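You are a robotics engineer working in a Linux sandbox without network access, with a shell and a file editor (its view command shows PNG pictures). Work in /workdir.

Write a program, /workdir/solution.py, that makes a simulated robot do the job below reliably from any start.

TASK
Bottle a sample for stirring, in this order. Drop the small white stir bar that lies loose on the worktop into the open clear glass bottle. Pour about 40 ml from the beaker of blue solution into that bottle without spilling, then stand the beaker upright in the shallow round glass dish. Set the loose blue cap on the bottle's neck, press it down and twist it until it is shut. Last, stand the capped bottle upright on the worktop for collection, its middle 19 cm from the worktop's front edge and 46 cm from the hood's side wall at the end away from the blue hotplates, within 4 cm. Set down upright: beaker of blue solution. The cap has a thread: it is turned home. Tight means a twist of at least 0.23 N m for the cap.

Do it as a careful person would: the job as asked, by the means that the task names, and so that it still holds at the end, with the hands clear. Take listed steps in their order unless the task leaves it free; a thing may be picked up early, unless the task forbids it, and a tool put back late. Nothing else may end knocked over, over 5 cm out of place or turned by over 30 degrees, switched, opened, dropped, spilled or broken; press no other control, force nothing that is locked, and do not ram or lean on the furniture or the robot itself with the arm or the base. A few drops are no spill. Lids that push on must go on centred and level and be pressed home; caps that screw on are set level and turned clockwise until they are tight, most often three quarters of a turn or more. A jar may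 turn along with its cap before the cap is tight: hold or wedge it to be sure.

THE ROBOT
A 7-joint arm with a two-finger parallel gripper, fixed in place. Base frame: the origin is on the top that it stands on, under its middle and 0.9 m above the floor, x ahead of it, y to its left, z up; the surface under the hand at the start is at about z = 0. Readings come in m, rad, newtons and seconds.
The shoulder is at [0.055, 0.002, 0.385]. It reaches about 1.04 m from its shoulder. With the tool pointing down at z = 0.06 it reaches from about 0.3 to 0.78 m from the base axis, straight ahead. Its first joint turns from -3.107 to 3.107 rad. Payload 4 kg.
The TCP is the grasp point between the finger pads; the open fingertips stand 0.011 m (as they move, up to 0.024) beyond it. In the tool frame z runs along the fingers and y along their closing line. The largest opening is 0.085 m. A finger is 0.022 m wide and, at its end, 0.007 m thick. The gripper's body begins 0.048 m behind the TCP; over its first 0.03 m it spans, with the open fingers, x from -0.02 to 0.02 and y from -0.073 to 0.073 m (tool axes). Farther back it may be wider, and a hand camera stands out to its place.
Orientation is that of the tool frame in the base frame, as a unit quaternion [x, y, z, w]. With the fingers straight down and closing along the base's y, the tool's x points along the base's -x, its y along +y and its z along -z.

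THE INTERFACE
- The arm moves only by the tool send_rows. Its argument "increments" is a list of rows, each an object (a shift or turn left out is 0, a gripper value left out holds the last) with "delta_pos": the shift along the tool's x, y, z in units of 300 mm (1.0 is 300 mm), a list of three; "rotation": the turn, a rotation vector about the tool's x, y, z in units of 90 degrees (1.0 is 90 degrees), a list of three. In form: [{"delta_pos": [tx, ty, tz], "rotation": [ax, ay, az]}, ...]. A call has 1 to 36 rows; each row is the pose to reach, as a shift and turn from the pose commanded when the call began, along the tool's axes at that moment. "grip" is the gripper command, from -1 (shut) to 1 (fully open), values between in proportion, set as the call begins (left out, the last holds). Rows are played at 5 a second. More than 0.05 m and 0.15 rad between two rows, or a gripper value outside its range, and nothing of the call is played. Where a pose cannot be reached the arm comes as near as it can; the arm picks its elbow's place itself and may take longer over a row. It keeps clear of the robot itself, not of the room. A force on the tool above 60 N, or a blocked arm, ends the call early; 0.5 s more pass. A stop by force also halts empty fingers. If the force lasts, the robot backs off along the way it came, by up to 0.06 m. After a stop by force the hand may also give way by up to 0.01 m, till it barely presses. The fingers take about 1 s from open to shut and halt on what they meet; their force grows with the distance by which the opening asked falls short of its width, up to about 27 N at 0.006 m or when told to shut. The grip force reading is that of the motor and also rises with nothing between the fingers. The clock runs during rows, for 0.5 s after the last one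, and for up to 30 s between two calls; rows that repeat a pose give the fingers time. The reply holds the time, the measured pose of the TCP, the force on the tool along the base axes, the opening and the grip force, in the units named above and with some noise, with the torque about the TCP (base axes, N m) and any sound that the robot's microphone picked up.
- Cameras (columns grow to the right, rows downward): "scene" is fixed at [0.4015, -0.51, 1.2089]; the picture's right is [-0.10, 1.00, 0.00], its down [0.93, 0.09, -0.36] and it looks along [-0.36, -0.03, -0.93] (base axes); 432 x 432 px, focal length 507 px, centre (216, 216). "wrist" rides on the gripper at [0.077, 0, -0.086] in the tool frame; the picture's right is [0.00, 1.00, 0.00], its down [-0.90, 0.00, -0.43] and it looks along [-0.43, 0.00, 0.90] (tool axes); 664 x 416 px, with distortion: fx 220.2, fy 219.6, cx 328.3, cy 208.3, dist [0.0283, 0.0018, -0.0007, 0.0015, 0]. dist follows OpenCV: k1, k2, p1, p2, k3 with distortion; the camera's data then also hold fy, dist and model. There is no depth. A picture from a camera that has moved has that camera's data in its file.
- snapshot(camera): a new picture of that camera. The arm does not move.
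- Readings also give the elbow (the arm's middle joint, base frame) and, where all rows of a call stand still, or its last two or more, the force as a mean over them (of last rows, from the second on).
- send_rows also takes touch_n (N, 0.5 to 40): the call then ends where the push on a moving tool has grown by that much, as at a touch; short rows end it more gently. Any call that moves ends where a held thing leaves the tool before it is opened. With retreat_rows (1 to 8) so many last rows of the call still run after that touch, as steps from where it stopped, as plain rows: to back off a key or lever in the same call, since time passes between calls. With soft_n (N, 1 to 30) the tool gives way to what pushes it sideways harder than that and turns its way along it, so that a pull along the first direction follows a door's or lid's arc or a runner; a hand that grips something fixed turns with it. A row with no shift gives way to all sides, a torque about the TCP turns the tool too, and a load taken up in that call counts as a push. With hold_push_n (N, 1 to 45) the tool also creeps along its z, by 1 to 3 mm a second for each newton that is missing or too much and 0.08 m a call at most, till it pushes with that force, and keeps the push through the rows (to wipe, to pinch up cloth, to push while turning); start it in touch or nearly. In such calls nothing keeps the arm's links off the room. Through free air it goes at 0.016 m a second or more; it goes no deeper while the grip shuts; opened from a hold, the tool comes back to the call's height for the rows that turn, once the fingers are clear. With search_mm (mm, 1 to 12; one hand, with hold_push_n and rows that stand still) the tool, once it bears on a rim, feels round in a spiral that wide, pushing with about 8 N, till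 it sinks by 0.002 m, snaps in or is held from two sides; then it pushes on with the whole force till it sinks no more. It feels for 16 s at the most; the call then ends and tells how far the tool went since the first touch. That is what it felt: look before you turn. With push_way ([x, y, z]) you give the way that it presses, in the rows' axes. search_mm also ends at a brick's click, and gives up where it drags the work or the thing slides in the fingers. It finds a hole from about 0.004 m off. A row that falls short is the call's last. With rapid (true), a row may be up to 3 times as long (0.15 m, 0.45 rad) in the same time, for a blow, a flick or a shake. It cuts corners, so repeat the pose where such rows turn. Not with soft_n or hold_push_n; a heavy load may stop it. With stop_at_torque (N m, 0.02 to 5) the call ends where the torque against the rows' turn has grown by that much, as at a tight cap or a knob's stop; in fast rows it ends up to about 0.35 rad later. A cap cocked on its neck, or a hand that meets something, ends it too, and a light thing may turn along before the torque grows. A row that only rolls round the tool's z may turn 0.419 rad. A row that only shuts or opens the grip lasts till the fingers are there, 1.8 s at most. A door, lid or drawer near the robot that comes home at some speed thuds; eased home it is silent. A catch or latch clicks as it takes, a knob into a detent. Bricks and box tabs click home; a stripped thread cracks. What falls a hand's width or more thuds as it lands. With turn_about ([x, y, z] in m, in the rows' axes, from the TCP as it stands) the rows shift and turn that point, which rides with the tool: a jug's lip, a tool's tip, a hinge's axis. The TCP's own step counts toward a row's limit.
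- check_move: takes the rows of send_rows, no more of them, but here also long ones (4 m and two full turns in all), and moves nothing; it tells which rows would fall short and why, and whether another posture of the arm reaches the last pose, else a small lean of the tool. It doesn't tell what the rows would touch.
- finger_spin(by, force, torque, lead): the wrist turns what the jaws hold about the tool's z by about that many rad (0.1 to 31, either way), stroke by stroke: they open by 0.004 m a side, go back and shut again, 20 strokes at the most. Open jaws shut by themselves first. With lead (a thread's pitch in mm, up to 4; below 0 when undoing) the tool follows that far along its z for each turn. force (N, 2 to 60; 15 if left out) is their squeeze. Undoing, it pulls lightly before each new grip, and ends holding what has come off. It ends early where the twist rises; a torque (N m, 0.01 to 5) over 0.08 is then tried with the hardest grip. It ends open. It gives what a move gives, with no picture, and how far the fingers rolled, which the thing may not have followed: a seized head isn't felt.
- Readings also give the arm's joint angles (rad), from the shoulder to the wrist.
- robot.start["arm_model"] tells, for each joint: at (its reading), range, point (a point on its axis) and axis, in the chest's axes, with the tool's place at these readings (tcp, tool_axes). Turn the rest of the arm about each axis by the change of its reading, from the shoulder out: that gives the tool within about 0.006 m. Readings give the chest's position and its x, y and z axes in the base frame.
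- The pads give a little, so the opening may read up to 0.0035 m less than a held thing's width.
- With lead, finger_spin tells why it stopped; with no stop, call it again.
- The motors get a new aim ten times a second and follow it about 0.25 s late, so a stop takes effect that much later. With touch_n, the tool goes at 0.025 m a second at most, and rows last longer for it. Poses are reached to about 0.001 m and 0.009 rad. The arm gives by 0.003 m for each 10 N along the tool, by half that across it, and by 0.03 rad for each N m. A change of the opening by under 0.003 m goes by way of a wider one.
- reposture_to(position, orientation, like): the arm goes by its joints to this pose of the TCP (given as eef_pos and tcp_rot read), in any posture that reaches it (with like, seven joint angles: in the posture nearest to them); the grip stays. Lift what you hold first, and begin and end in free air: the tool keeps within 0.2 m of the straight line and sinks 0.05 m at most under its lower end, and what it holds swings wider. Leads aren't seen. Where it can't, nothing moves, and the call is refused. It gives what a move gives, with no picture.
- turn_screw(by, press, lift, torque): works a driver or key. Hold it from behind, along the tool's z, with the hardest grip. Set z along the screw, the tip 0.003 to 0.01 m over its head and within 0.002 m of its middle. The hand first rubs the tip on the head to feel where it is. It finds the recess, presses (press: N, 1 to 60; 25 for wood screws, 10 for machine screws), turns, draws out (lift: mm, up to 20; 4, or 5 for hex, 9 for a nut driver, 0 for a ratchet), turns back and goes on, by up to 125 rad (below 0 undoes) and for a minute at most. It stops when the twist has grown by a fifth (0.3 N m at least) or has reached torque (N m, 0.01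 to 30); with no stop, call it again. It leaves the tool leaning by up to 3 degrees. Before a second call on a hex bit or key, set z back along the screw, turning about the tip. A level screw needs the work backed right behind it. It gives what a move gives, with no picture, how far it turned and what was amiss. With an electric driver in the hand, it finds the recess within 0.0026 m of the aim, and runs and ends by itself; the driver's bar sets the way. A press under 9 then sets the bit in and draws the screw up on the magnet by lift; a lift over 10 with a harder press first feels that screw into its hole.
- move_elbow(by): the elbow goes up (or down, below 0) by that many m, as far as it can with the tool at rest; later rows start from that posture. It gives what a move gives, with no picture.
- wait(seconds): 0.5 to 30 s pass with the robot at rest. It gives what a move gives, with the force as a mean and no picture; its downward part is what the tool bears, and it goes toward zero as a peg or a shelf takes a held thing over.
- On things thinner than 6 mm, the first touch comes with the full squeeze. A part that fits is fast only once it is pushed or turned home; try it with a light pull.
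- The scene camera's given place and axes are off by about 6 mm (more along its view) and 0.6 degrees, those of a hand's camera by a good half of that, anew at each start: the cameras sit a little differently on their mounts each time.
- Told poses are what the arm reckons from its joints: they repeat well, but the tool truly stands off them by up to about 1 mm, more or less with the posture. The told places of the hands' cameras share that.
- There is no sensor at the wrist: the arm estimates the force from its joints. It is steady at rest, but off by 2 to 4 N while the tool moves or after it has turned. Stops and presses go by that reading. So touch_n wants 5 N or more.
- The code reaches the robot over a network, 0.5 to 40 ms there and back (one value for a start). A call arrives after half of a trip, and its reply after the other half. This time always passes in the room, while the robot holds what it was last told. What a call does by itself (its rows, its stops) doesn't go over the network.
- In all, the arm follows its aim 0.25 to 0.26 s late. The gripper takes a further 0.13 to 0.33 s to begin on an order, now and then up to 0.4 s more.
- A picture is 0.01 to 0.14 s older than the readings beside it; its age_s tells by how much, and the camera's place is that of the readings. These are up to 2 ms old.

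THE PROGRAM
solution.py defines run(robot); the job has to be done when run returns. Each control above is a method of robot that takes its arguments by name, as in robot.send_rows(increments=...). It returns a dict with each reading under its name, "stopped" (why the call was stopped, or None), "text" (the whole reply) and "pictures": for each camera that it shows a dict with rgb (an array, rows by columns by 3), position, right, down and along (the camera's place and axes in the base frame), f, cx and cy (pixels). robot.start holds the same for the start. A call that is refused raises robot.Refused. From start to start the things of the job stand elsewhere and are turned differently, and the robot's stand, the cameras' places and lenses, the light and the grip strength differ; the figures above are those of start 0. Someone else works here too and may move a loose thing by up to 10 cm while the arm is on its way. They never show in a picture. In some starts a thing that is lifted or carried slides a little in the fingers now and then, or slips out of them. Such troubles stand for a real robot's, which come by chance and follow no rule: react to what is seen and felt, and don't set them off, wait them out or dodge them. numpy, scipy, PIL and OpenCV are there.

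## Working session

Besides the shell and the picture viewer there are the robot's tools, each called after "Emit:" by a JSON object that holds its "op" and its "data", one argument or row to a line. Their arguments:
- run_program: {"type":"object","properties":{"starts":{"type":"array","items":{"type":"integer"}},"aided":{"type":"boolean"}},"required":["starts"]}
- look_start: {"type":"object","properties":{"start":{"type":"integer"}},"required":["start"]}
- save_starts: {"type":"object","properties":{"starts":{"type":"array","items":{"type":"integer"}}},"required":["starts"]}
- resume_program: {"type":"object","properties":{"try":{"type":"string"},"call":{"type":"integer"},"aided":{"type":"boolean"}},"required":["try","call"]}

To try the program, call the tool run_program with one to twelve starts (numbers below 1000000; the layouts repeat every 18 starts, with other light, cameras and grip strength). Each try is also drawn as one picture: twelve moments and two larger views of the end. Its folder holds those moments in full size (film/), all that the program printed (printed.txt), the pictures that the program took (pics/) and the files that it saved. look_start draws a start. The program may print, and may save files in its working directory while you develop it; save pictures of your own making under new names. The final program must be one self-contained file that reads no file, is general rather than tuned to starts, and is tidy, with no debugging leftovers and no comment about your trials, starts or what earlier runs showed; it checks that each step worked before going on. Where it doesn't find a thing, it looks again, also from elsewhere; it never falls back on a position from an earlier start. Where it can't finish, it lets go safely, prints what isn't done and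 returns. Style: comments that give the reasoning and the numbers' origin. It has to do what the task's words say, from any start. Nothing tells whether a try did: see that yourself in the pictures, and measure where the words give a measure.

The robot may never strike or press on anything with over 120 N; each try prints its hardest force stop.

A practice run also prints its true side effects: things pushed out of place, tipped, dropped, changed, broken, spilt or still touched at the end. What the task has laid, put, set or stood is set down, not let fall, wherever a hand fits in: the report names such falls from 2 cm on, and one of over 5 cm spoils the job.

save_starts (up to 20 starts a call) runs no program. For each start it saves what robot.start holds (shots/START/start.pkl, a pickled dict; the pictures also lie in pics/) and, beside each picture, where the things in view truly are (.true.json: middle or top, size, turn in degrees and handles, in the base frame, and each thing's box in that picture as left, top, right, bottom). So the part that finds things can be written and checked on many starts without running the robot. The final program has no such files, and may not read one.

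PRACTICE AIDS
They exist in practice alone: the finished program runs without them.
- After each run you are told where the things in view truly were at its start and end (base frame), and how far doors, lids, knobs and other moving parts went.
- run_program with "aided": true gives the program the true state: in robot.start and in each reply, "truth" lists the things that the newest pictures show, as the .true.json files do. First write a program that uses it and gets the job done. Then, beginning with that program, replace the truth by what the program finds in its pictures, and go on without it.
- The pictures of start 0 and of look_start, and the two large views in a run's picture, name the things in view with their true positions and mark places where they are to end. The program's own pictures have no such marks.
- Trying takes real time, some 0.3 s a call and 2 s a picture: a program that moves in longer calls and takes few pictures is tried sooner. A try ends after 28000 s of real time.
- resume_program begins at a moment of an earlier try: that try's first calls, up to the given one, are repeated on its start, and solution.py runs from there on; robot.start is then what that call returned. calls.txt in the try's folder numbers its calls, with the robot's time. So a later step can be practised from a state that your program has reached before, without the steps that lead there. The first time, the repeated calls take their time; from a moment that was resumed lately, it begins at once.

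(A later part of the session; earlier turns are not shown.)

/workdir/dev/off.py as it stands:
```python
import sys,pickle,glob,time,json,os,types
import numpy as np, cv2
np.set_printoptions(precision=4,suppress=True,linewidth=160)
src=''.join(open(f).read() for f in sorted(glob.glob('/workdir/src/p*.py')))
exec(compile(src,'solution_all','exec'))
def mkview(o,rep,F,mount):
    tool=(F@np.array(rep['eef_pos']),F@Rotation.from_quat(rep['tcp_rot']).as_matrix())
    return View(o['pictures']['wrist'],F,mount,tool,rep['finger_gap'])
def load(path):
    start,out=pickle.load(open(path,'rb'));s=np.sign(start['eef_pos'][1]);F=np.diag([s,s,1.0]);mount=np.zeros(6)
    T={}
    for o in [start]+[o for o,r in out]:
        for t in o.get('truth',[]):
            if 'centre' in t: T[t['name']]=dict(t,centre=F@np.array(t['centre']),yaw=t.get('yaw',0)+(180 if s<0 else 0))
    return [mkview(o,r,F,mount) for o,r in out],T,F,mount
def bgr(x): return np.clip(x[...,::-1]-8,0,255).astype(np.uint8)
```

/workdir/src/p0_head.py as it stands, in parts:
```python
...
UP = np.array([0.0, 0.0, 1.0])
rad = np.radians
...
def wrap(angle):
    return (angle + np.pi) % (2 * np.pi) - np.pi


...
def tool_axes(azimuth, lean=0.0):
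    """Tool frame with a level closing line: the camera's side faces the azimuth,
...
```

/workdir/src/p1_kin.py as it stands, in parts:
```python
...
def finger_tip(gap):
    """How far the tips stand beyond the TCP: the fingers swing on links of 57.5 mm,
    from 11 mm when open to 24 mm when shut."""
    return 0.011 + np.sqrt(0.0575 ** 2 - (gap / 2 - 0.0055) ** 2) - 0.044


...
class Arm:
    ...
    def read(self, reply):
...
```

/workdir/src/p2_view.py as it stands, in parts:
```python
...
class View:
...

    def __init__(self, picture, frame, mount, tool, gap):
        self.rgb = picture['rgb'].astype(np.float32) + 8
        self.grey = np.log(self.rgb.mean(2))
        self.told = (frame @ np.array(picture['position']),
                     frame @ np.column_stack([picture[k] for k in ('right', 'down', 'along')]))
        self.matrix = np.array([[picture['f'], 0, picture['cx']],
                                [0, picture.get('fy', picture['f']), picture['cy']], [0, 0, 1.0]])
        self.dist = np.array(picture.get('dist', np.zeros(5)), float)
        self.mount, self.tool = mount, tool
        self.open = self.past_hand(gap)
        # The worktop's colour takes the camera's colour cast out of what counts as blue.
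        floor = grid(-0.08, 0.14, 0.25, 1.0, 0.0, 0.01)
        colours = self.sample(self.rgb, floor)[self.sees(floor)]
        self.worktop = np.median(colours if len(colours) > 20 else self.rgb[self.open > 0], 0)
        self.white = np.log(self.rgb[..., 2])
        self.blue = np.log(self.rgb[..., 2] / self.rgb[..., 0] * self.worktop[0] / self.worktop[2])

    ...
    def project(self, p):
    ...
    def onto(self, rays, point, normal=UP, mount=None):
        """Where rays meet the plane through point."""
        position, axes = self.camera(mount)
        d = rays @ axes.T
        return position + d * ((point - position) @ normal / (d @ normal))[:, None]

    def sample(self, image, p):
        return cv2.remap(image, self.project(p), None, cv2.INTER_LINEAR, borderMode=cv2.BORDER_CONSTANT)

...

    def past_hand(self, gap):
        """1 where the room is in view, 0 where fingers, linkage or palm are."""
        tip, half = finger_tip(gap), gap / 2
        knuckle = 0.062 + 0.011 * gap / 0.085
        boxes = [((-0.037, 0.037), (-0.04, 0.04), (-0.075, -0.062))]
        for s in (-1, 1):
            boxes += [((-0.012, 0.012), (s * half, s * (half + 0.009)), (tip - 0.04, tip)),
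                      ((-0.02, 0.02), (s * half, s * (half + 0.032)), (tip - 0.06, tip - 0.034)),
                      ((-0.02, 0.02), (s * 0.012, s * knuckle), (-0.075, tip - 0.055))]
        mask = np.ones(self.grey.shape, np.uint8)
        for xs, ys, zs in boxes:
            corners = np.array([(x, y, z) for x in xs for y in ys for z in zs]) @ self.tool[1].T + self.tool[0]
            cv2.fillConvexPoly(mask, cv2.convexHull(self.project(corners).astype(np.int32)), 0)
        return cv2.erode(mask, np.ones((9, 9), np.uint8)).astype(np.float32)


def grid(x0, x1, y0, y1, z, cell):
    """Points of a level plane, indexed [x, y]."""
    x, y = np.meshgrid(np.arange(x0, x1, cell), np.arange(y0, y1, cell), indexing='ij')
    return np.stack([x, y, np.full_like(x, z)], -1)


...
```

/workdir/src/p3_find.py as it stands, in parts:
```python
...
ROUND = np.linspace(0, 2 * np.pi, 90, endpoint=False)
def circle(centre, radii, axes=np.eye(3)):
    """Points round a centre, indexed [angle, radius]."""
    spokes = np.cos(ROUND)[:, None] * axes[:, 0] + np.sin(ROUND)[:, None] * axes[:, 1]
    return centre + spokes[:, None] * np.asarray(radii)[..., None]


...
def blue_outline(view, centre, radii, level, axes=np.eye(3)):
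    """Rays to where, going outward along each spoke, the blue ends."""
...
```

```bash
cd /workdir && cat > dev/t5.py <<'E'
exec(open('/workdir/dev/off.py').read())
F=np.eye(3); ims=[]
for run,tag in (('016_start6','hand0'),('016_start6','hand2'),('006_start6','grip'),('006_start6','44')):
    _,o,rep=pickle.load(open(f'runs/{run}/s_{tag}.pkl','rb')); v=mkview(o,rep,F,np.zeros(6))
    axes=v.tool[1]@tool_axes(0,rad(45)).T
    g=v.tool[0]+axes[:,2]*0.032
    im=bgr(v.rgb); im[v.open==0]=im[v.open==0]*0.6+np.array([0,0,80]); im=cv2.resize(im,None,fx=3,fy=3,interpolation=cv2.INTER_CUBIC)
    for u in v.project(circle(g,[0.027],axes))[:,0]: cv2.circle(im,tuple((u*3+1).astype(int)),1,(0,255,0),-1)
    ims.append(im[500:1240,620:1380])
cv2.imwrite('view/a.png',np.vstack([np.hstack(ims[:2]),np.hstack(ims[2:])]))
E
python3 dev/t5.py
```

```text
(no output)
```

View /workdir/view/a.png

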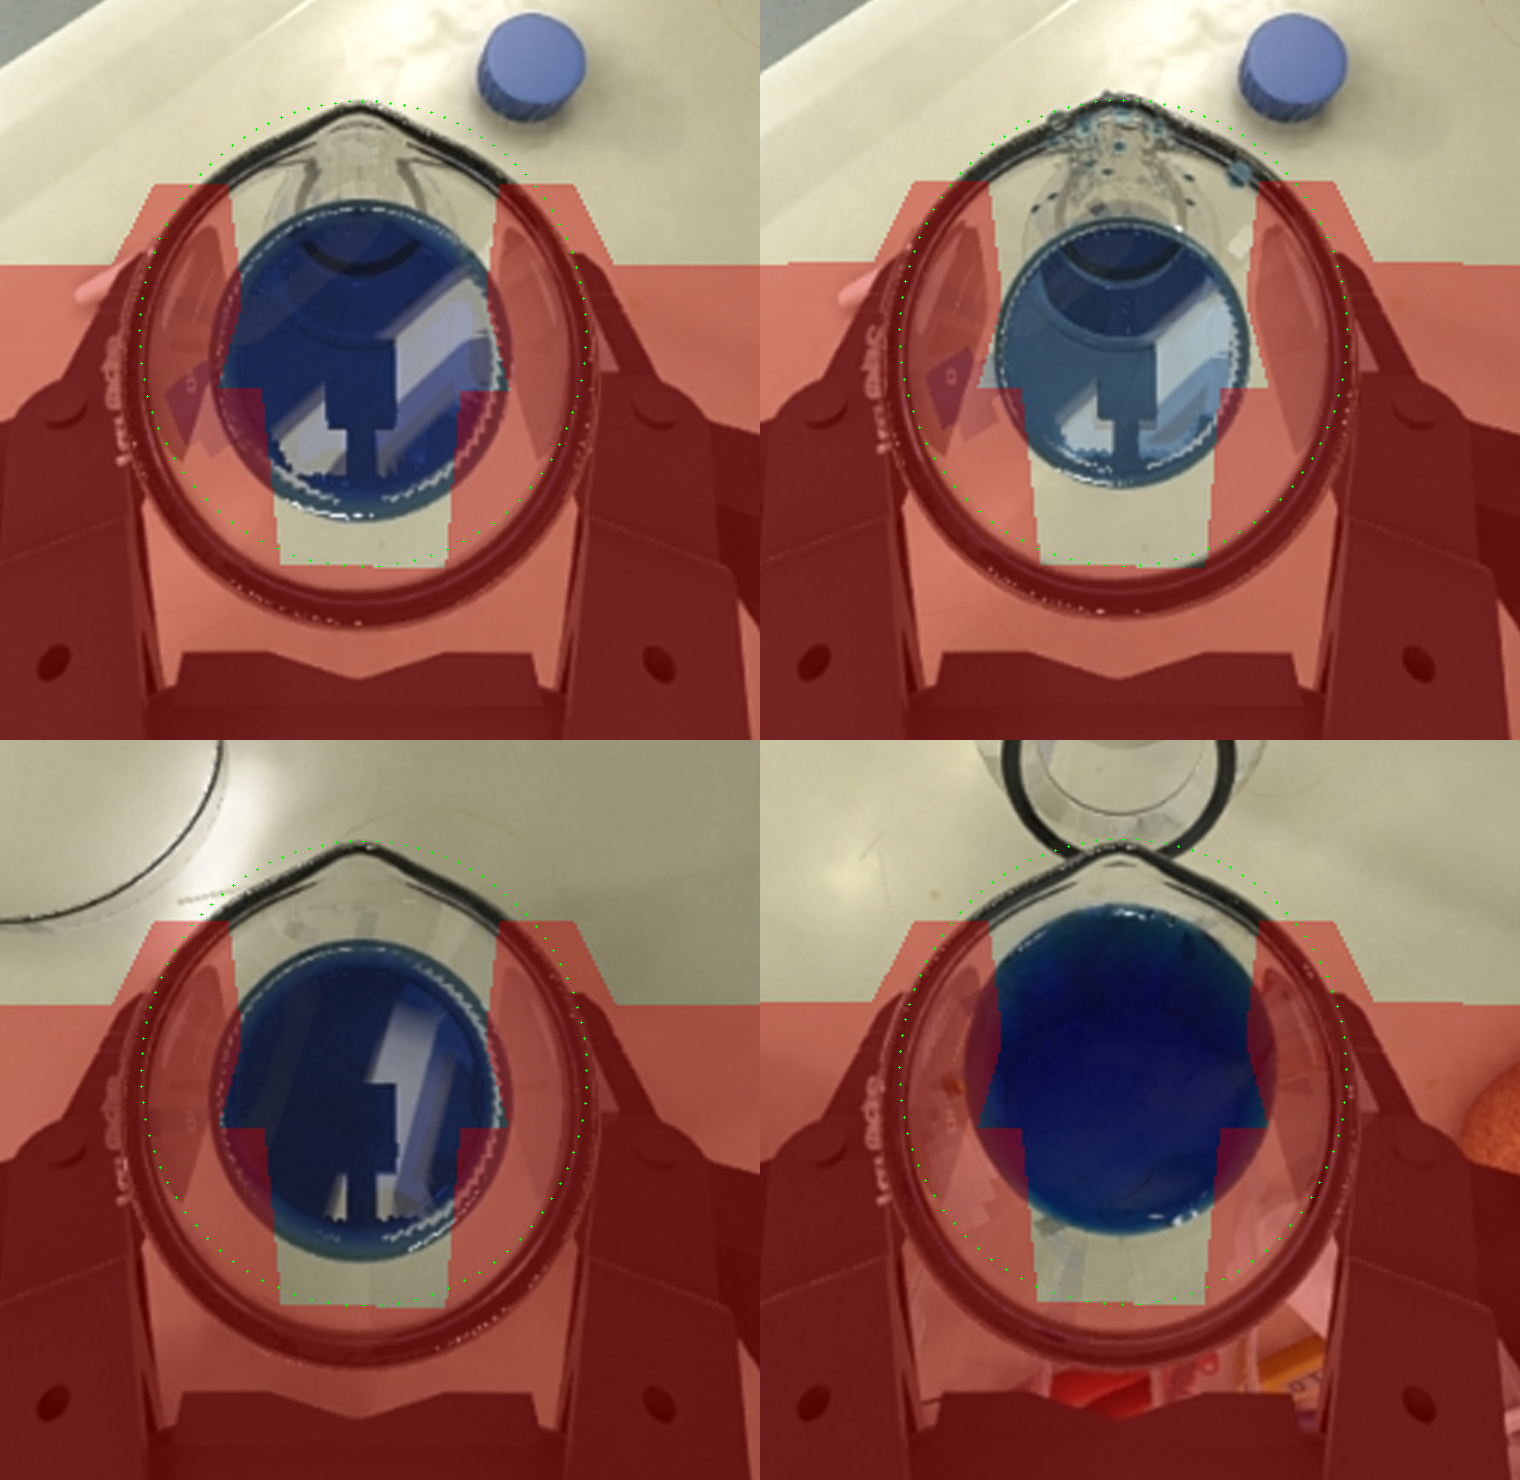

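```bash
cd /workdir && cat > dev/t4.py <<'E'
exec(open('/workdir/dev/off.py').read())
INNER=0.0244; RIM_IN=0.0255
def fit_circle(view, rays, centre, radius, normal=UP):
    f=optimize.least_squares(lambda c:(np.linalg.norm(view.onto(rays,c,normal)-c,axis=1)-radius)/0.0004,centre,loss='cauchy',x_scale=0.001,max_nfev=30)
    return f.x, f.fun*0.0004
def rim_edge(view, centre, axes):
    for band in (0.006,0.003,0.003):
        radii=RIM_IN+np.arange(-band,band+0.0025,0.0002)
        spokes=circle(centre,radii,axes)
        fall=ndimage.gaussian_filter1d(np.exp(view.sample(view.grey,spokes)/2),2.5,axis=1,order=1)
        rays=view.rays(view.project(spokes[np.arange(len(ROUND)),fall.argmin(1)]))
        centre,off=fit_circle(view,rays,centre,RIM_IN,axes[:,2])
    return centre,off
def surface(view, centre, lv):
    for _ in range(2):
        rays=blue_outline(view,centre,np.arange(0.012,0.032,0.0003),lv)
        centre,off=fit_circle(view,rays,centre,INNER)
    return centre,len(rays),(np.abs(off)<0.0006).mean()
F=np.eye(3)
for run,tags in (('016_start6',['hand0','hand1','hand2','hand3','w0','w1','w2','w3']),('006_start6',['grip','lift','over','back','40','52','68']),('015_start6',['back','hold'])):
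  for tag in tags:
    _,o,rep=pickle.load(open(f'runs/{run}/s_{tag}.pkl','rb')); v=mkview(o,rep,F,np.zeros(6)); v.open[:]=1
    axes=v.tool[1]@tool_axes(0,rad(45)).T
    g=v.tool[0]+axes[:,2]*0.032
    rim,off=rim_edge(v,g,axes)
    out=[]
    for lv in (0.3,0.6,0.45):
        c,n,fr=surface(v,rim-axes[:,2]*0.04,lv); out.append('%.1f'%((rim[2]-c[2])*1000))
    d=(rim-c)@axes
    e=ndimage.gaussian_filter1d(np.clip(off,-0.0005,0.004),2,mode='wrap')
    print(tag,'rim',((rim-v.tool[0])@axes*1000).round(1),(np.abs(off)<0.0006).mean().round(2),'depth',out,n,round(fr,2),'tilt',np.degrees(d[:2]/d[2]).round(1),'spout',np.degrees(wrap(ROUND[e.argmax()])).round(),(e.max()*1000).round(1))
def held(tilt, r=INNER, depth=0.073, lip=0.0):
    x=np.linspace(-r,r,400); hgt=np.clip(depth-(r+lip-x)*np.tan(tilt),0,None); return (2*np.sqrt(r*r-x*x)*hgt).sum()*(x[1]-x[0])*1e6
for lip in (0,0.002,0.004,0.006): print(lip,[round(held(rad(t),lip=lip),1) for t in (50,53,64,71,77)])
E
python3 dev/t4.py
```

```text
hand0 rim [-4.1  0.5 30.1] 0.67 depth ['28.3', '35.0', '-85.5'] 0 nan tilt [ -1.  -17.1] spout 0.0 3.5
hand1 rim [-3.7  0.6 30.2] 0.73 depth ['40.2', '47.5', '42.7'] 90 0.84 tilt [0.1 0.1] spout 4.0 3.2
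hand2 rim [-3.2  0.7 29.7] 0.72 depth ['49.0', '57.1', '53.8'] 90 0.88 tilt [0.3 0.4] spout 0.0 3.5
hand3 rim [-3.1  0.7 28.5] 0.71 depth ['55.3', '65.6', '60.5'] 90 0.86 tilt [0.2 0.1] spout 0.0 3.3
w0 rim [-4.1  0.9 30.1] 0.86 depth ['28.1', '32.2', '29.8'] 90 1.0 tilt [-0.  -0.3] spout 0.0 3.4
w1 rim [-3.2  0.5 30.5] 0.78 depth ['40.1', '44.4', '42.0'] 90 0.99 tilt [-0.  -0.2] spout 0.0 3.6
w2 rim [-3.1  0.6 30.4] 0.77 depth ['48.6', '53.8', '50.9'] 90 1.0 tilt [-0.1 -0.3] spout 0.0 3.5
w3 rim [-3.   0.8 29. ] 0.7 depth ['54.9', '61.2', '57.5'] 90 1.0 tilt [-0.3 -0.4] spout 0.0 3.4
grip rim [-4.2  0.7 30.1] 0.81 depth ['28.5', '40.0', '30.6'] 90 0.8 tilt [0.2 0.1] spout 0.0 3.5
lift rim [-4.1  0.4 29.9] 0.77 depth ['28.0', '33.8', '29.7'] 90 0.92 tilt [ 0.1 -0. ] spout 0.0 3.5
over rim [-4.3  0.8 30.1] 0.73 depth ['28.2', '40.2', '29.9'] 90 0.9 tilt [-0.1 -0.2] spout 0.0 3.5
back rim [-4.4  0.5 29.8] 0.73 depth ['46.1', '54.3', '48.8'] 90 0.87 tilt [-0.1 -0.2] spout 0.0 3.5
40 rim [-4.5  0.8 30. ] 0.67 depth ['14.5', '15.3', '14.7'] 90 0.19 tilt [-1.8 -0.7] spout 0.0 3.4
52 rim [-4.7  0.7 30.3] 0.66 depth ['9.6', '13.4', '12.7'] 60 0.3 tilt [5.  0.7] spout 84.0 3.6
68 rim [-3.7  1.2 31.9] 0.56 depth ['16.4', '17.7', '19.1'] 72 0.31 tilt [-4.1  0.3] spout 100.0 2.9
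back rim [-4.2  0.6 29.8] 0.73 depth ['48.7', '57.3', '52.5'] 90 0.77 tilt [ 0.2 -0.1] spout 0.0 3.4
hold rim [-4.6  0.3 30.1] 0.74 depth ['26.9', '32.5', '30.7'] 86 0.24 tilt [-9.4 -1. ] spout 108.0 2.7
0 [np.float64(82.1), np.float64(76.0), np.float64(47.5), np.float64(30.2), np.float64(17.3)]
0.002 [np.float64(77.7), np.float64(71.0), np.float64(41.7), np.float64(24.8), np.float64(12.8)]
0.004 [np.float64(73.2), np.float64(66.0), np.float64(36.2), np.float64(20.0), np.float64(9.0)]
0.006 [np.float64(68.8), np.float64(61.1), np.float64(31.2), np.float64(15.8), np.float64(5.9)]/workdir/dev/t4.py:18: RuntimeWarning: Mean of empty slice.
  return centre,len(rays),(np.abs(off)<0.0006).mean()
numpy/_core/_methods.py:144: RuntimeWarning: invalid value encountered in scalar divide
  ret = ret.dtype.type(ret / rcount)
```

```bash
cd /workdir && python3 - <<'E'
s=open('src/p2_view.py').read()
old=s[s.index("    def past_hand"):s.index("def grid(")]
new='''    def past_hand(self, gap, load):
        """1 where the room is in view, 0 where fingers, linkage, palm or the thing held are."""
        tip, half = finger_tip(gap), gap / 2
        parts = [[(x, y, z) for x in (-0.037, 0.037) for y in (-0.04, 0.04) for z in (-0.075, -0.068)]]
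        # Pad, finger and knuckle of one side: half their width, and their corners as (y, z).
        links = [(0.011, [(half, tip), (half + 0.007, tip), (half, tip - 0.04), (half + 0.01, tip - 0.04)]),
                 (0.014, [(half + 0.008, tip - 0.02), (half + 0.004, tip - 0.05), (half + 0.03, tip - 0.046)]),
                 (0.02, [(half + 0.002, tip - 0.046), (half + 0.012, tip - 0.046), (0.008, -0.078), (0.022, -0.078)]),
                 (0.009, [(half + 0.02, tip - 0.048), (half + 0.031, tip - 0.048), (0.03, -0.078), (0.075, -0.078)])]
        parts += [[(i * width, side * y, z) for i in (-1, 1) for y, z in corners]
                  for side in (-1, 1) for width, corners in links]
        mask = np.ones(self.grey.shape, np.uint8)
        for corners in parts + ([] if load is None else [load]):
            self.blank(mask, np.array(corners) @ self.tool[1].T + self.tool[0])
        return cv2.erode(mask, np.ones((9, 9), np.uint8)).astype(np.float32)

    def blank(self, mask, corners):
        cv2.fillConvexPoly(mask, cv2.convexHull(self.project(corners).astype(np.int32)), 0)


'''
s=s.replace(old,new).replace("def __init__(self, picture, frame, mount, tool, gap):","def __init__(self, picture, frame, mount, tool, gap, load=None):").replace("self.past_hand(gap)","self.past_hand(gap, load)")
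open('src/p2_view.py','w').write(s)
E
cat > dev/t5.py <<'E'
exec(open('/workdir/dev/off.py').read())
F=np.eye(3); ims=[]
V,T,F,m=load('runs/017_start17/survey.pkl')
for run,tag in (('009_start6','barcheck'),('009_start6','cappre'),('009_start6','capat'),('009_start6','barpre'),('009_start6','barin')):
    _,o,rep=pickle.load(open(f'runs/{run}/s_{tag}.pkl','rb')); ims.append(mkview(o,rep,F,np.zeros(6)))
ims.append(V[2]); out=[]
for v in ims:
    im=bgr(v.rgb); im[v.open==0]=im[v.open==0]*0.7+np.array([0,0,60]); out.append(cv2.resize(im[160:],None,fx=1.3,fy=1.3))
cv2.imwrite('view/a.png',np.vstack([np.hstack(out[i:i+2]) for i in (0,2,4)]))
E
python3 dev/t5.py
```

```text
(no output)
```

View /workdir/view/a.png

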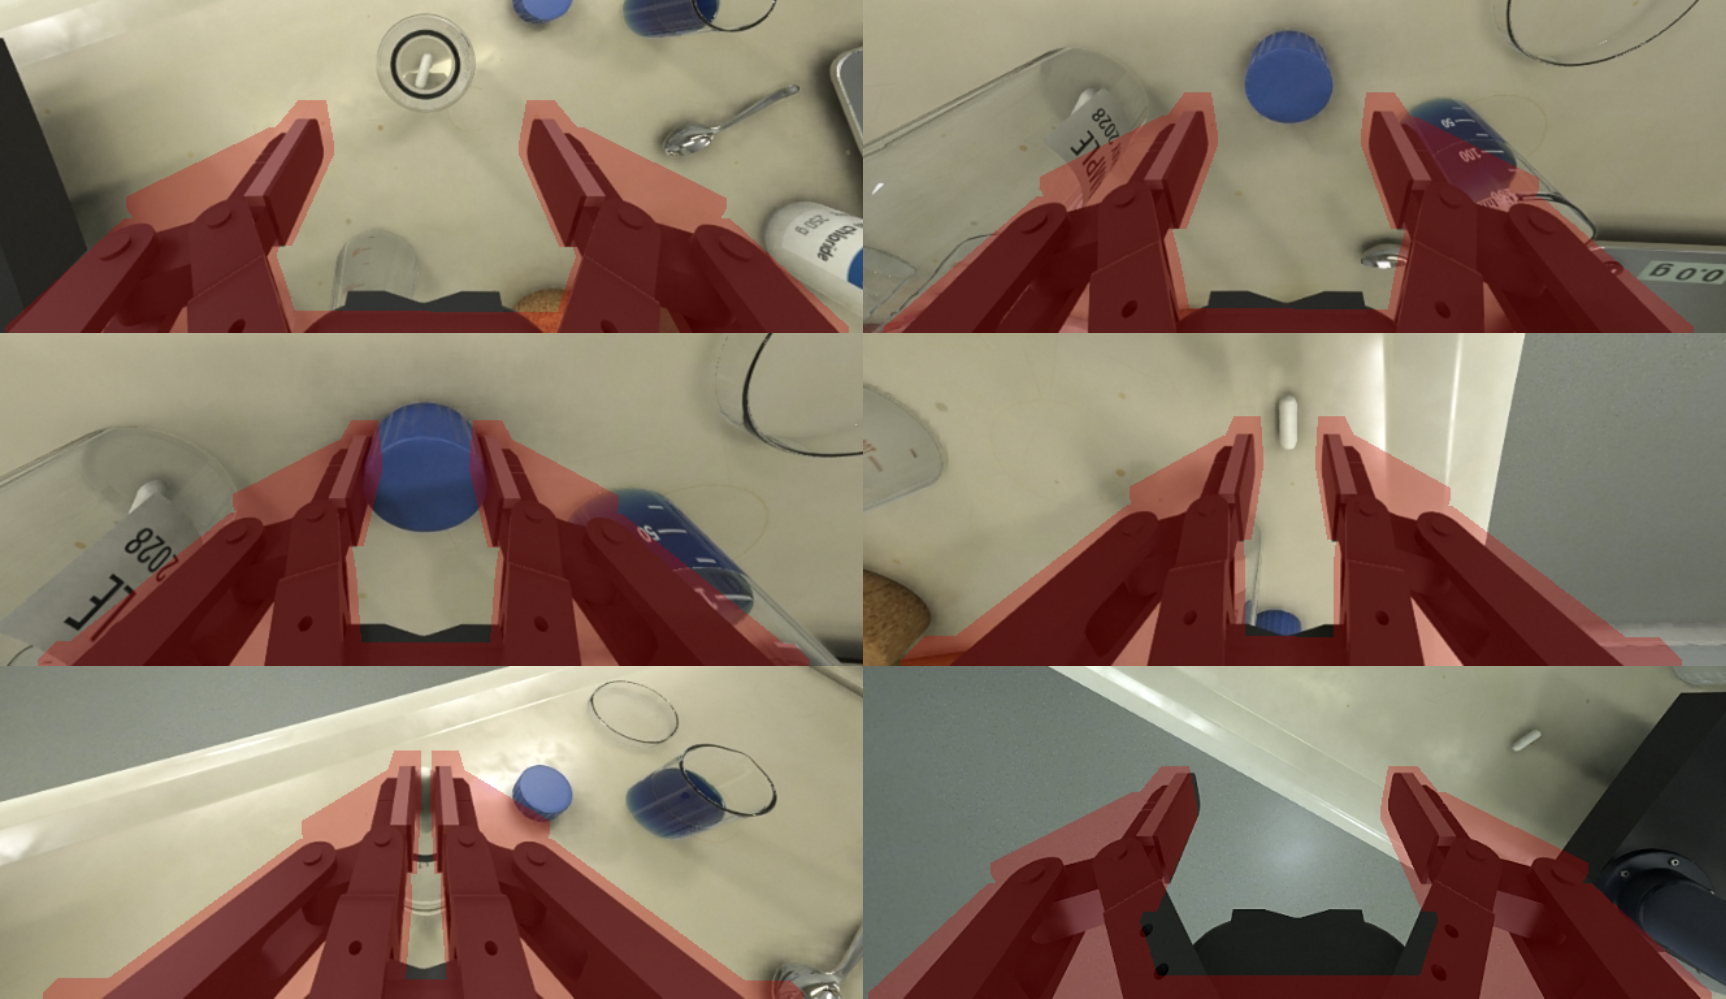

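```bash
cd /workdir && ls -la src dev && cat src/p0_head.py src/p1_kin.py
```

```text
dev:
total 116
drwxr-xr-x 2 agent agent 4096 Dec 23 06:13 .
drwxr-xr-x 9 agent agent 4096 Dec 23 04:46 ..
-rw-r--r-- 1 agent agent  754 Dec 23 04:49 azscan.py
-rw-r--r-- 1 agent agent 1866 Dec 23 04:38 base.py
-rw-r--r-- 1 agent agent 1658 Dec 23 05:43 dbg.py
-rw-r--r-- 1 agent agent  850 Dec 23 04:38 e1.py
-rw-r--r-- 1 agent agent 2269 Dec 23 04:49 e2.py
-rw-r--r-- 1 agent agent 2298 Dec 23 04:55 e3.py
-rw-r--r-- 1 agent agent  830 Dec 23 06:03 e4.py
-rw-r--r-- 1 agent agent 2451 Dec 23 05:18 e5.py
-rw-r--r-- 1 agent agent 1738 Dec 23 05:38 e6.py
-rw-r--r-- 1 agent agent 1310 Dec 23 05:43 e7.py
-rw-r--r-- 1 agent agent 1297 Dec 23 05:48 e8.py
-rw-r--r-- 1 agent agent 1119 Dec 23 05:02 fake.py
-rw-r--r-- 1 agent agent 1333 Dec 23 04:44 iktest.py
-rw-r--r-- 1 agent agent  924 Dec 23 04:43 kin.py
-rw-r--r-- 1 agent agent 2049 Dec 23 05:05 measure.py
-rw-r--r-- 1 agent agent 2434 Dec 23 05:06 measure2.py
-rw-r--r-- 1 agent agent  780 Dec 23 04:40 mont.py
-rw-r--r-- 1 agent agent  889 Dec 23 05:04 off.py
-rw-r--r-- 1 agent agent 1453 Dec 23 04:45 overlay.py
-rw-r--r-- 1 agent agent  945 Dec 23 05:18 t1.py
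-rw-r--r-- 1 agent agent  295 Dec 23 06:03 t2.py
-rw-r--r-- 1 agent agent  701 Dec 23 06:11 t3.py
-rw-r--r-- 1 agent agent 2142 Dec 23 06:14 t4.py
-rw-r--r-- 1 agent agent  586 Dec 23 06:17 t5.py
-rw-r--r-- 1 agent agent  947 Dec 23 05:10 tbar.py
-rw-r--r-- 1 agent agent 2677 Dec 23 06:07 tclut.py
-rw-r--r-- 1 agent agent 1302 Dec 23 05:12 tfind.py

src:
total 52
drwxr-xr-x 2 agent agent  4096 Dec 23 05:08 .
drwxr-xr-x 9 agent agent  4096 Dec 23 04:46 ..
-rw-r--r-- 1 agent agent  1543 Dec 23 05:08 p0_head.py
-rw-r--r-- 1 agent agent 13976 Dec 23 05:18 p1_kin.py
-rw-r--r-- 1 agent agent  4638 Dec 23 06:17 p2_view.py
-rw-r--r-- 1 agent agent 13767 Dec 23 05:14 p3_find.py
from collections import namedtuple

import cv2
import numpy as np
from scipy import ndimage, optimize
from scipy.spatial import cKDTree
from scipy.spatial.transform import Rotation

UP = np.array([0.0, 0.0, 1.0])
rad = np.radians

GOOD_MARGIN, LEAST_MARGIN = 0.03, 0.008


class GiveUp(Exception):
    """A step cannot be finished; the text says which."""


def heading(azimuth):
    return np.array([np.cos(azimuth), np.sin(azimuth), 0.0])


def wrap(angle):
    return (angle + np.pi) % (2 * np.pi) - np.pi


def turn(vector):
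    return Rotation.from_rotvec(vector).as_matrix()


def at(xy, z):
    return np.array([xy[0], xy[1], z])


def tool_axes(azimuth, lean=0.0):
    """Tool frame with a level closing line: the camera's side faces the azimuth,
    and the fingers, from pointing straight down, swing that way by lean."""
    h = heading(azimuth)
    z = np.sin(lean) * h - np.cos(lean) * UP
    x = np.cos(lean) * h + np.sin(lean) * UP
    return np.column_stack([x, np.cross(z, x), z])


def line(start, end, step=0.03, swing=0.12):
    """Rows from one pose (left out) straight to another; a pose is (position, axes)."""
    (p0, r0), (p1, r1) = start, end
    rot = Rotation.from_matrix(r0.T @ r1).as_rotvec()
    n = int(max(1, np.ceil(np.linalg.norm(p1 - p0) / step), np.ceil(np.linalg.norm(rot) / swing)))
    return [(p0 + (p1 - p0) * k / n, r0 @ turn(rot * k / n)) for k in range(1, n + 1)]


def polyline(poses, step=0.03, swing=0.12):
    return [row for a, b in zip(poses, poses[1:]) for row in line(a, b, step, swing)]


# ---------------------------------------------------------------- the arm and its room

class Kinematics:
    """The arm model of robot.start in the hood frame, for many postures at once."""

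    def __init__(self, start, frame):
        model = start['arm_model']
        chest = frame @ np.array(start['chest axes']).T
        origin = frame @ np.array(start['chest position'])
        self.zero = np.array(model['at'])
        self.limits = np.array(model['range'])
        self.points = np.array(model['point']) @ chest.T + origin
        axes = np.array(model['axis']) @ chest.T
        self.axes = axes / np.linalg.norm(axes, axis=1, keepdims=True)
        self.cross = [np.cross(np.eye(3), a) for a in self.axes]
        self.tcp = chest @ np.array(model['tcp']) + origin
        self.tool = Rotation.from_matrix(chest @ np.array(model['tool_axes']).T).as_matrix()
        self.frame = frame

    def forward(self, q):
        """TCP, tool axes, joint points and joint axes for each row of q."""
        r = np.tile(np.eye(3), (len(q), 1, 1))
        t = np.zeros((len(q), 3))
        points, axes = [], []
        for i, k in enumerate(self.cross):
            points.append(r @ self.points[i] + t)
            axes.append(r @ self.axes[i])
            a = (q[:, i] - self.zero[i])[:, None, None]
            r = r @ (np.eye(3) + np.sin(a) * k + (1 - np.cos(a)) * (k @ k))
            t = points[-1] - r @ self.points[i]
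        return r @ self.tcp + t, r @ self.tool, np.stack(points, 1), np.stack(axes, 1)

    def step(self, q, pose, rounds=2):
        """The least joint motion to a pose, which is how send_rows picks its elbow.
        Returns the postures and how far each missed before the last round."""
        for _ in range(rounds):
            p, r, points, axes = self.forward(q)
            jac = np.concatenate([np.cross(axes, p[:, None] - points), axes], 2)
            error = np.c_[pose[0] - p, Rotation.from_matrix(pose[1] @ r.transpose(0, 2, 1)).as_rotvec()]
            gram = jac.transpose(0, 2, 1) @ jac + 1e-5 * np.eye(6)
            q = q + np.clip((jac @ np.linalg.solve(gram, error[:, :, None]))[:, :, 0], -0.5, 0.5)
        return q, np.linalg.norm(error[:, :3], axis=1)

    def postures(self, pose):
        """Postures that reach a pose, with the elbow swung round the line from shoulder to wrist."""
        _, _, straight, _ = self.forward(np.zeros((1, 7)))
        base = straight[0] @ self.frame
        shoulder = np.array([base[0, 0], base[0, 1], base[1, 2]])
        upper, fore = base[3, 2] - base[1, 2], base[5, 2] - base[3, 2]
        r = self.frame.T @ pose[1]
        way = self.frame.T @ pose[0] - r[:, 2] * np.linalg.norm(self.tcp - self.points[5]) - shoulder
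        d = np.linalg.norm(way)
        if not upper - fore + 0.05 < d < upper + fore - 0.001:
            return np.zeros((0, 7))
        n = way / d
        side = np.cross(UP, n) / np.linalg.norm(np.cross(UP, n))
        along = (upper ** 2 - fore ** 2 + d * d) / (2 * d)
        seeds = []
        for swivel in rad(np.arange(-90, 91, 10)):
            out = np.cos(swivel) * np.cross(n, side) + np.sin(swivel) * side
            elbow = along * n + np.sqrt(upper ** 2 - along ** 2) * out
            q1, q2 = np.arctan2(elbow[1], elbow[0]), np.arccos(elbow[2] / upper)
            f = Rotation.from_euler('ZY', [q1, q2]).inv().apply((way - elbow) / fore)
            q3, q4 = np.arctan2(-f[1], f[0]), np.arccos(np.clip(f[2], -1, 1))
            m = (turn(UP * q1) @ Rotation.from_euler('YZY', [q2, -q3, q4]).as_matrix()).T @ r @ turn(UP * np.pi)
            q5, q6 = -np.arctan2(m[1, 2], m[0, 2]), np.arccos(np.clip(m[2, 2], -1, 1))
            q7 = -np.arctan2(m[2, 1], -m[2, 0])
            seeds.append([q1, q2, q3, q4, q5, q6, q7])
            seeds.append([q1, q2, q3, q4, wrap(q5 + np.pi), -q6, wrap(q7 + np.pi)])
        q, miss = self.step(np.array(seeds), pose, 5)
        return q[(miss < 1e-3) & (self.slack(q) > 0)]

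    def slack(self, q):
        """Angle left to the nearest joint limit. A nearly straight elbow moves
        sluggishly, so its last 0.15 rad count as used up."""
        return np.minimum(np.minimum(q - self.limits[:, 0], self.limits[:, 1] - q).min(1), q[:, 3] - 0.15)


def finger_tip(gap):
    """How far the tips stand beyond the TCP: the fingers swing on links of 57.5 mm,
    from 11 mm when open to 24 mm when shut."""
    return 0.011 + np.sqrt(0.0575 ** 2 - (gap / 2 - 0.0055) ** 2) - 0.044


def hand_points(gap):
    """Points on the outline of fingers, linkage, body, cameras and wrist (tool frame)."""
    tip, half = finger_tip(gap), gap / 2
    knuckle = 0.062 + 0.011 * gap / 0.085
    outline = [(tip, half + 0.007, 0.011), (tip - 0.02, half + 0.009, 0.011),
               (tip - 0.048, half + 0.031, 0.014), (-0.07, knuckle, 0.02), (-0.092, knuckle, 0.02)]
    points = []
    for a, b in zip(outline, outline[1:]):
        for z, y, x in np.linspace(a, b, 4):
            points += [(i * x, j * y, z) for i in (-1, 0, 1) for j in (-1, 1)]
    points += [(i * 0.011, j * half, tip) for i in (-1, 0, 1) for j in (-1, 1)]
    points += [(i * 0.02, y, -0.05) for i in (-1, 0, 1) for y in np.linspace(-0.04, 0.04, 5)]
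    ring = np.linspace(0, 2 * np.pi, 16, endpoint=False)
    for z in np.arange(-0.08, -0.32, -0.02):
        r = 0.04 if z > -0.135 else 0.048
        points += [(r * np.cos(a), r * np.sin(a), z) for a in ring]
    points += [(x, y, z) for x in (0.06, 0.08, 0.098) for y in (-0.02, 0, 0.02) for z in (-0.075, -0.095, -0.115)]
    points += [(x, y, z) for x in (0.05, 0.078) for y in (-0.048, -0.024, 0, 0.024, 0.048) for z in (-0.135, -0.17)]
    return np.array(points)


def box_distance(p, low, high):
    return np.linalg.norm(np.maximum(np.maximum(np.array(low) - p, p - np.array(high)), 0), axis=-1)


class Room:
    """What the arm must keep off: the hood, the robot's own stand and the things on the worktop."""

    def __init__(self, frame):
        self.frame = frame
        self.front = -0.175
        self.wall = 1.07
        self.things = {}
        self.clutter = None

    def furniture(self, p):
        base = p @ self.frame
        plate = box_distance(base, (-0.105, -0.14, 0), (0.125, 0.222, 0.112))
        post = np.hypot(base[..., 0] + 0.065, base[..., 1] - 0.17) - 0.03
        rail = box_distance(p, (self.front + 0.035, -9, 0.775), (self.front + 0.085, 9, 9))
        handle = np.hypot(p[..., 0] - self.front + 0.01, p[..., 2] - 0.805) - 0.014
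        return np.min([plate, post, rail, handle, self.wall - p[..., 1], self.front + 0.68 - p[..., 0]], 0)

    def loose(self, p, skip=()):
        d = np.full(p.shape[:-1], 0.1)
        for name, cylinders in self.things.items():
            if name not in skip:
                for xy, radius, top in cylinders:
                    out, over = np.linalg.norm(p[..., :2] - xy, axis=-1) - radius, p[..., 2] - top
                    d = np.minimum(d, np.hypot(np.maximum(out, 0), np.maximum(over, 0))
                                   + np.minimum(np.maximum(out, over), 0))
        if self.clutter is not None:
            d = np.minimum(d, self.clutter.query(p, distance_upper_bound=0.1)[0])
        return d

    def hand(self, poses, gap, skip=()):
        """Least distance of the hand from everything but the worktop and the things in skip."""
        outline = hand_points(gap)
        p = np.array([outline @ r.T + position for position, r in poses])
        body = p[:, outline[:, 2] < -0.03]
        return min(self.furniture(p).min(), self.loose(p, skip).min(), body[..., 2].min())

    def links(self, joints):
        """Least distance of upper arm, forearm and wrist from the room, for each posture."""
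        parts = [(1, 3, np.linspace(0.25, 1, 6), 0.052), (3, 3, [0], 0.066), (3, 5, np.linspace(0, 1, 6), 0.05)]
        p = np.stack([joints[:, a] + s * (joints[:, b] - joints[:, a]) for a, b, ss, _ in parts for s in ss], 1)
        radius = np.array([r for _, _, ss, r in parts for _ in ss])
        # Glassware is up to 0.15 m high near the front and 0.26 m at the back.
        over = p[..., 2] - np.where(p[..., 0] > self.front + 0.55, 0.26, 0.15)
        return (np.minimum(self.furniture(p), over) - radius).min(1)


class Arm:
    """The robot's controls in the hood frame, with every move checked against the room first."""

    def __init__(self, robot, frame, room):
        self.robot, self.frame, self.room = robot, frame, room
        self.kin = Kinematics(robot.start, frame)
        self.heard = ''
        self.refused = []
        self.read(robot.start)
        self.aim = self.pose

    def read(self, reply):
        self.reply = reply
        self.pose = (self.frame @ np.array(reply['eef_pos']),
                     self.frame @ Rotation.from_quat(reply['tcp_rot']).as_matrix())
        self.q = np.array(reply['joint angles'])
        self.gap = reply['finger_gap']
        self.force = self.frame @ np.array(reply.get('mean force', reply['contact_force']))
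        self.heard += reply['text']
        return reply

    def rate(self, q, rows):
        """Least margin (m) of each starting posture along the rows, and the postures at the end.
        Joint limits count too, 0.1 rad as 1 cm."""
        margin = np.full(len(q), 0.06)
        for pose in rows:
            q, miss = self.kin.step(q, pose)
            margin = np.min([margin, self.room.links(self.kin.forward(q)[2]), self.kin.slack(q) / 10,
                             np.where(miss < 0.012, 1, -miss)], 0)
        return margin, q

    def play(self, rows, **options):
        """Sends rows; returns why the call was stopped, or None."""
        for i in range(0, len(rows), 36):
            part = rows[i:i + 36]
            p0, r0 = self.aim
            increments = [{'delta_pos': (r0.T @ (p - p0) / 0.3).tolist(),
                           'rotation': (Rotation.from_matrix(r0.T @ r).as_rotvec() / (np.pi / 2)).tolist()}
                          for p, r in part]
            stopped = self.read(self.robot.send_rows(increments=increments, **options))['stopped']
            self.aim = self.pose if stopped or 'hold_push_n' in options else part[-1]
            if stopped:
                return stopped
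        return None

    def go(self, position, axes=None, step=0.03, swing=0.12, **options):
        target = (np.array(position, float), self.aim[1] if axes is None else axes)
        return self.play(line(self.aim, target, step, swing) + [target], **options)

    def grip(self, gap):
        self.play([self.aim], grip=float(np.clip(2 * gap / 0.085 - 1, -1, 1)))

    def joint_way(self, q0, q1):
        """Margin of the straight way in joint space, along which reposture_to goes."""
        if any(np.abs(np.r_[q0, q1] - way).max() < 0.3 for way in self.refused):
            return -1.0
        n = int(np.abs(q1 - q0).max() / 0.06) + 3
        p, r, joints, _ = self.kin.forward(np.linspace(q0, q1, n))
        chord = np.linspace(p[0], p[-1], 30)
        stray = np.linalg.norm(p[:, None] - chord, axis=2).min(1).max()
        if stray > 0.18 or p[:, 2].min() < min(p[0, 2], p[-1, 2]) - 0.04:
            return -1.0
        links = self.room.links(joints)
        # A posture that is tight already may be left, as long as it gets no tighter.
        if links.min() >= links[0] - 0.001:
            links = np.maximum(links, 0.021)
        return min(links.min(), self.room.hand(list(zip(p, r)), self.gap) - 0.02)

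    def reposture(self, pose, q):
        """False if the robot finds no way there; that way is then not asked for again."""
        try:
            self.read(self.robot.reposture_to(
                position=(self.frame.T @ pose[0]).tolist(),
                orientation=Rotation.from_matrix(self.frame.T @ pose[1]).as_quat().tolist(), like=q.tolist()))
        except self.robot.Refused:
            self.refused.append(np.r_[self.q, q])
            return False
        self.aim = self.pose if self.reply['stopped'] else pose
        return not self.reply['stopped']

    def route(self, pose, then=()):
        """The best way to a pose in free air from which the rows in then can follow:
        its margin, and the stops to pass by reposture_to (none: straight rows will do)."""
        rows, then = line(self.aim, pose), list(then)
        best = min(self.rate(self.q[None], rows + then)[0][0], self.room.hand(rows, self.gap) - 0.015), []
        if best[0] >= GOOD_MARGIN:
            return best
        goals = self.kin.postures(pose)
        if not len(goals):
            return best
        margins = np.minimum(self.rate(goals, [pose] + then)[0], GOOD_MARGIN)
        order = [i for i in np.argsort(0.001 * np.abs(goals - self.q).sum(1) - margins) if margins[i] > 0]
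        for i in order:
            if margins[i] > best[0] + 0.002:
                margin = min(margins[i], self.joint_way(self.q, goals[i]))
                if margin > best[0] + 0.002:
                    best = margin, [(pose, goals[i])]
        if best[0] >= 0.02 or not order:
            return best
        # Stretched out, the elbow is low and passes under the sash.
        for reach in (0.7, 0.55):
            hub = (np.array([0.02, reach, 0.27]), tool_axes(rad(90), rad(15)))
            for q in self.kin.postures(hub):
                first = self.joint_way(self.q, q)
                for i in order[:6]:
                    if min(first, margins[i]) > best[0] + 0.002:
                        margin = min(first, margins[i], self.joint_way(q, goals[i]))
                        if margin > best[0] + 0.002:
                            best = margin, [(hub, q), (pose, goals[i])]
        return best

    def travel(self, pose, then=()):
        """Goes to a pose in free air; False if there is no safe way."""
        for _ in range(6):
            margin, stops = self.route(pose, then)
            if margin < LEAST_MARGIN:
                break
            if all(self.reposture(*stop) for stop in stops):
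                return not self.go(*pose)
        return False
```

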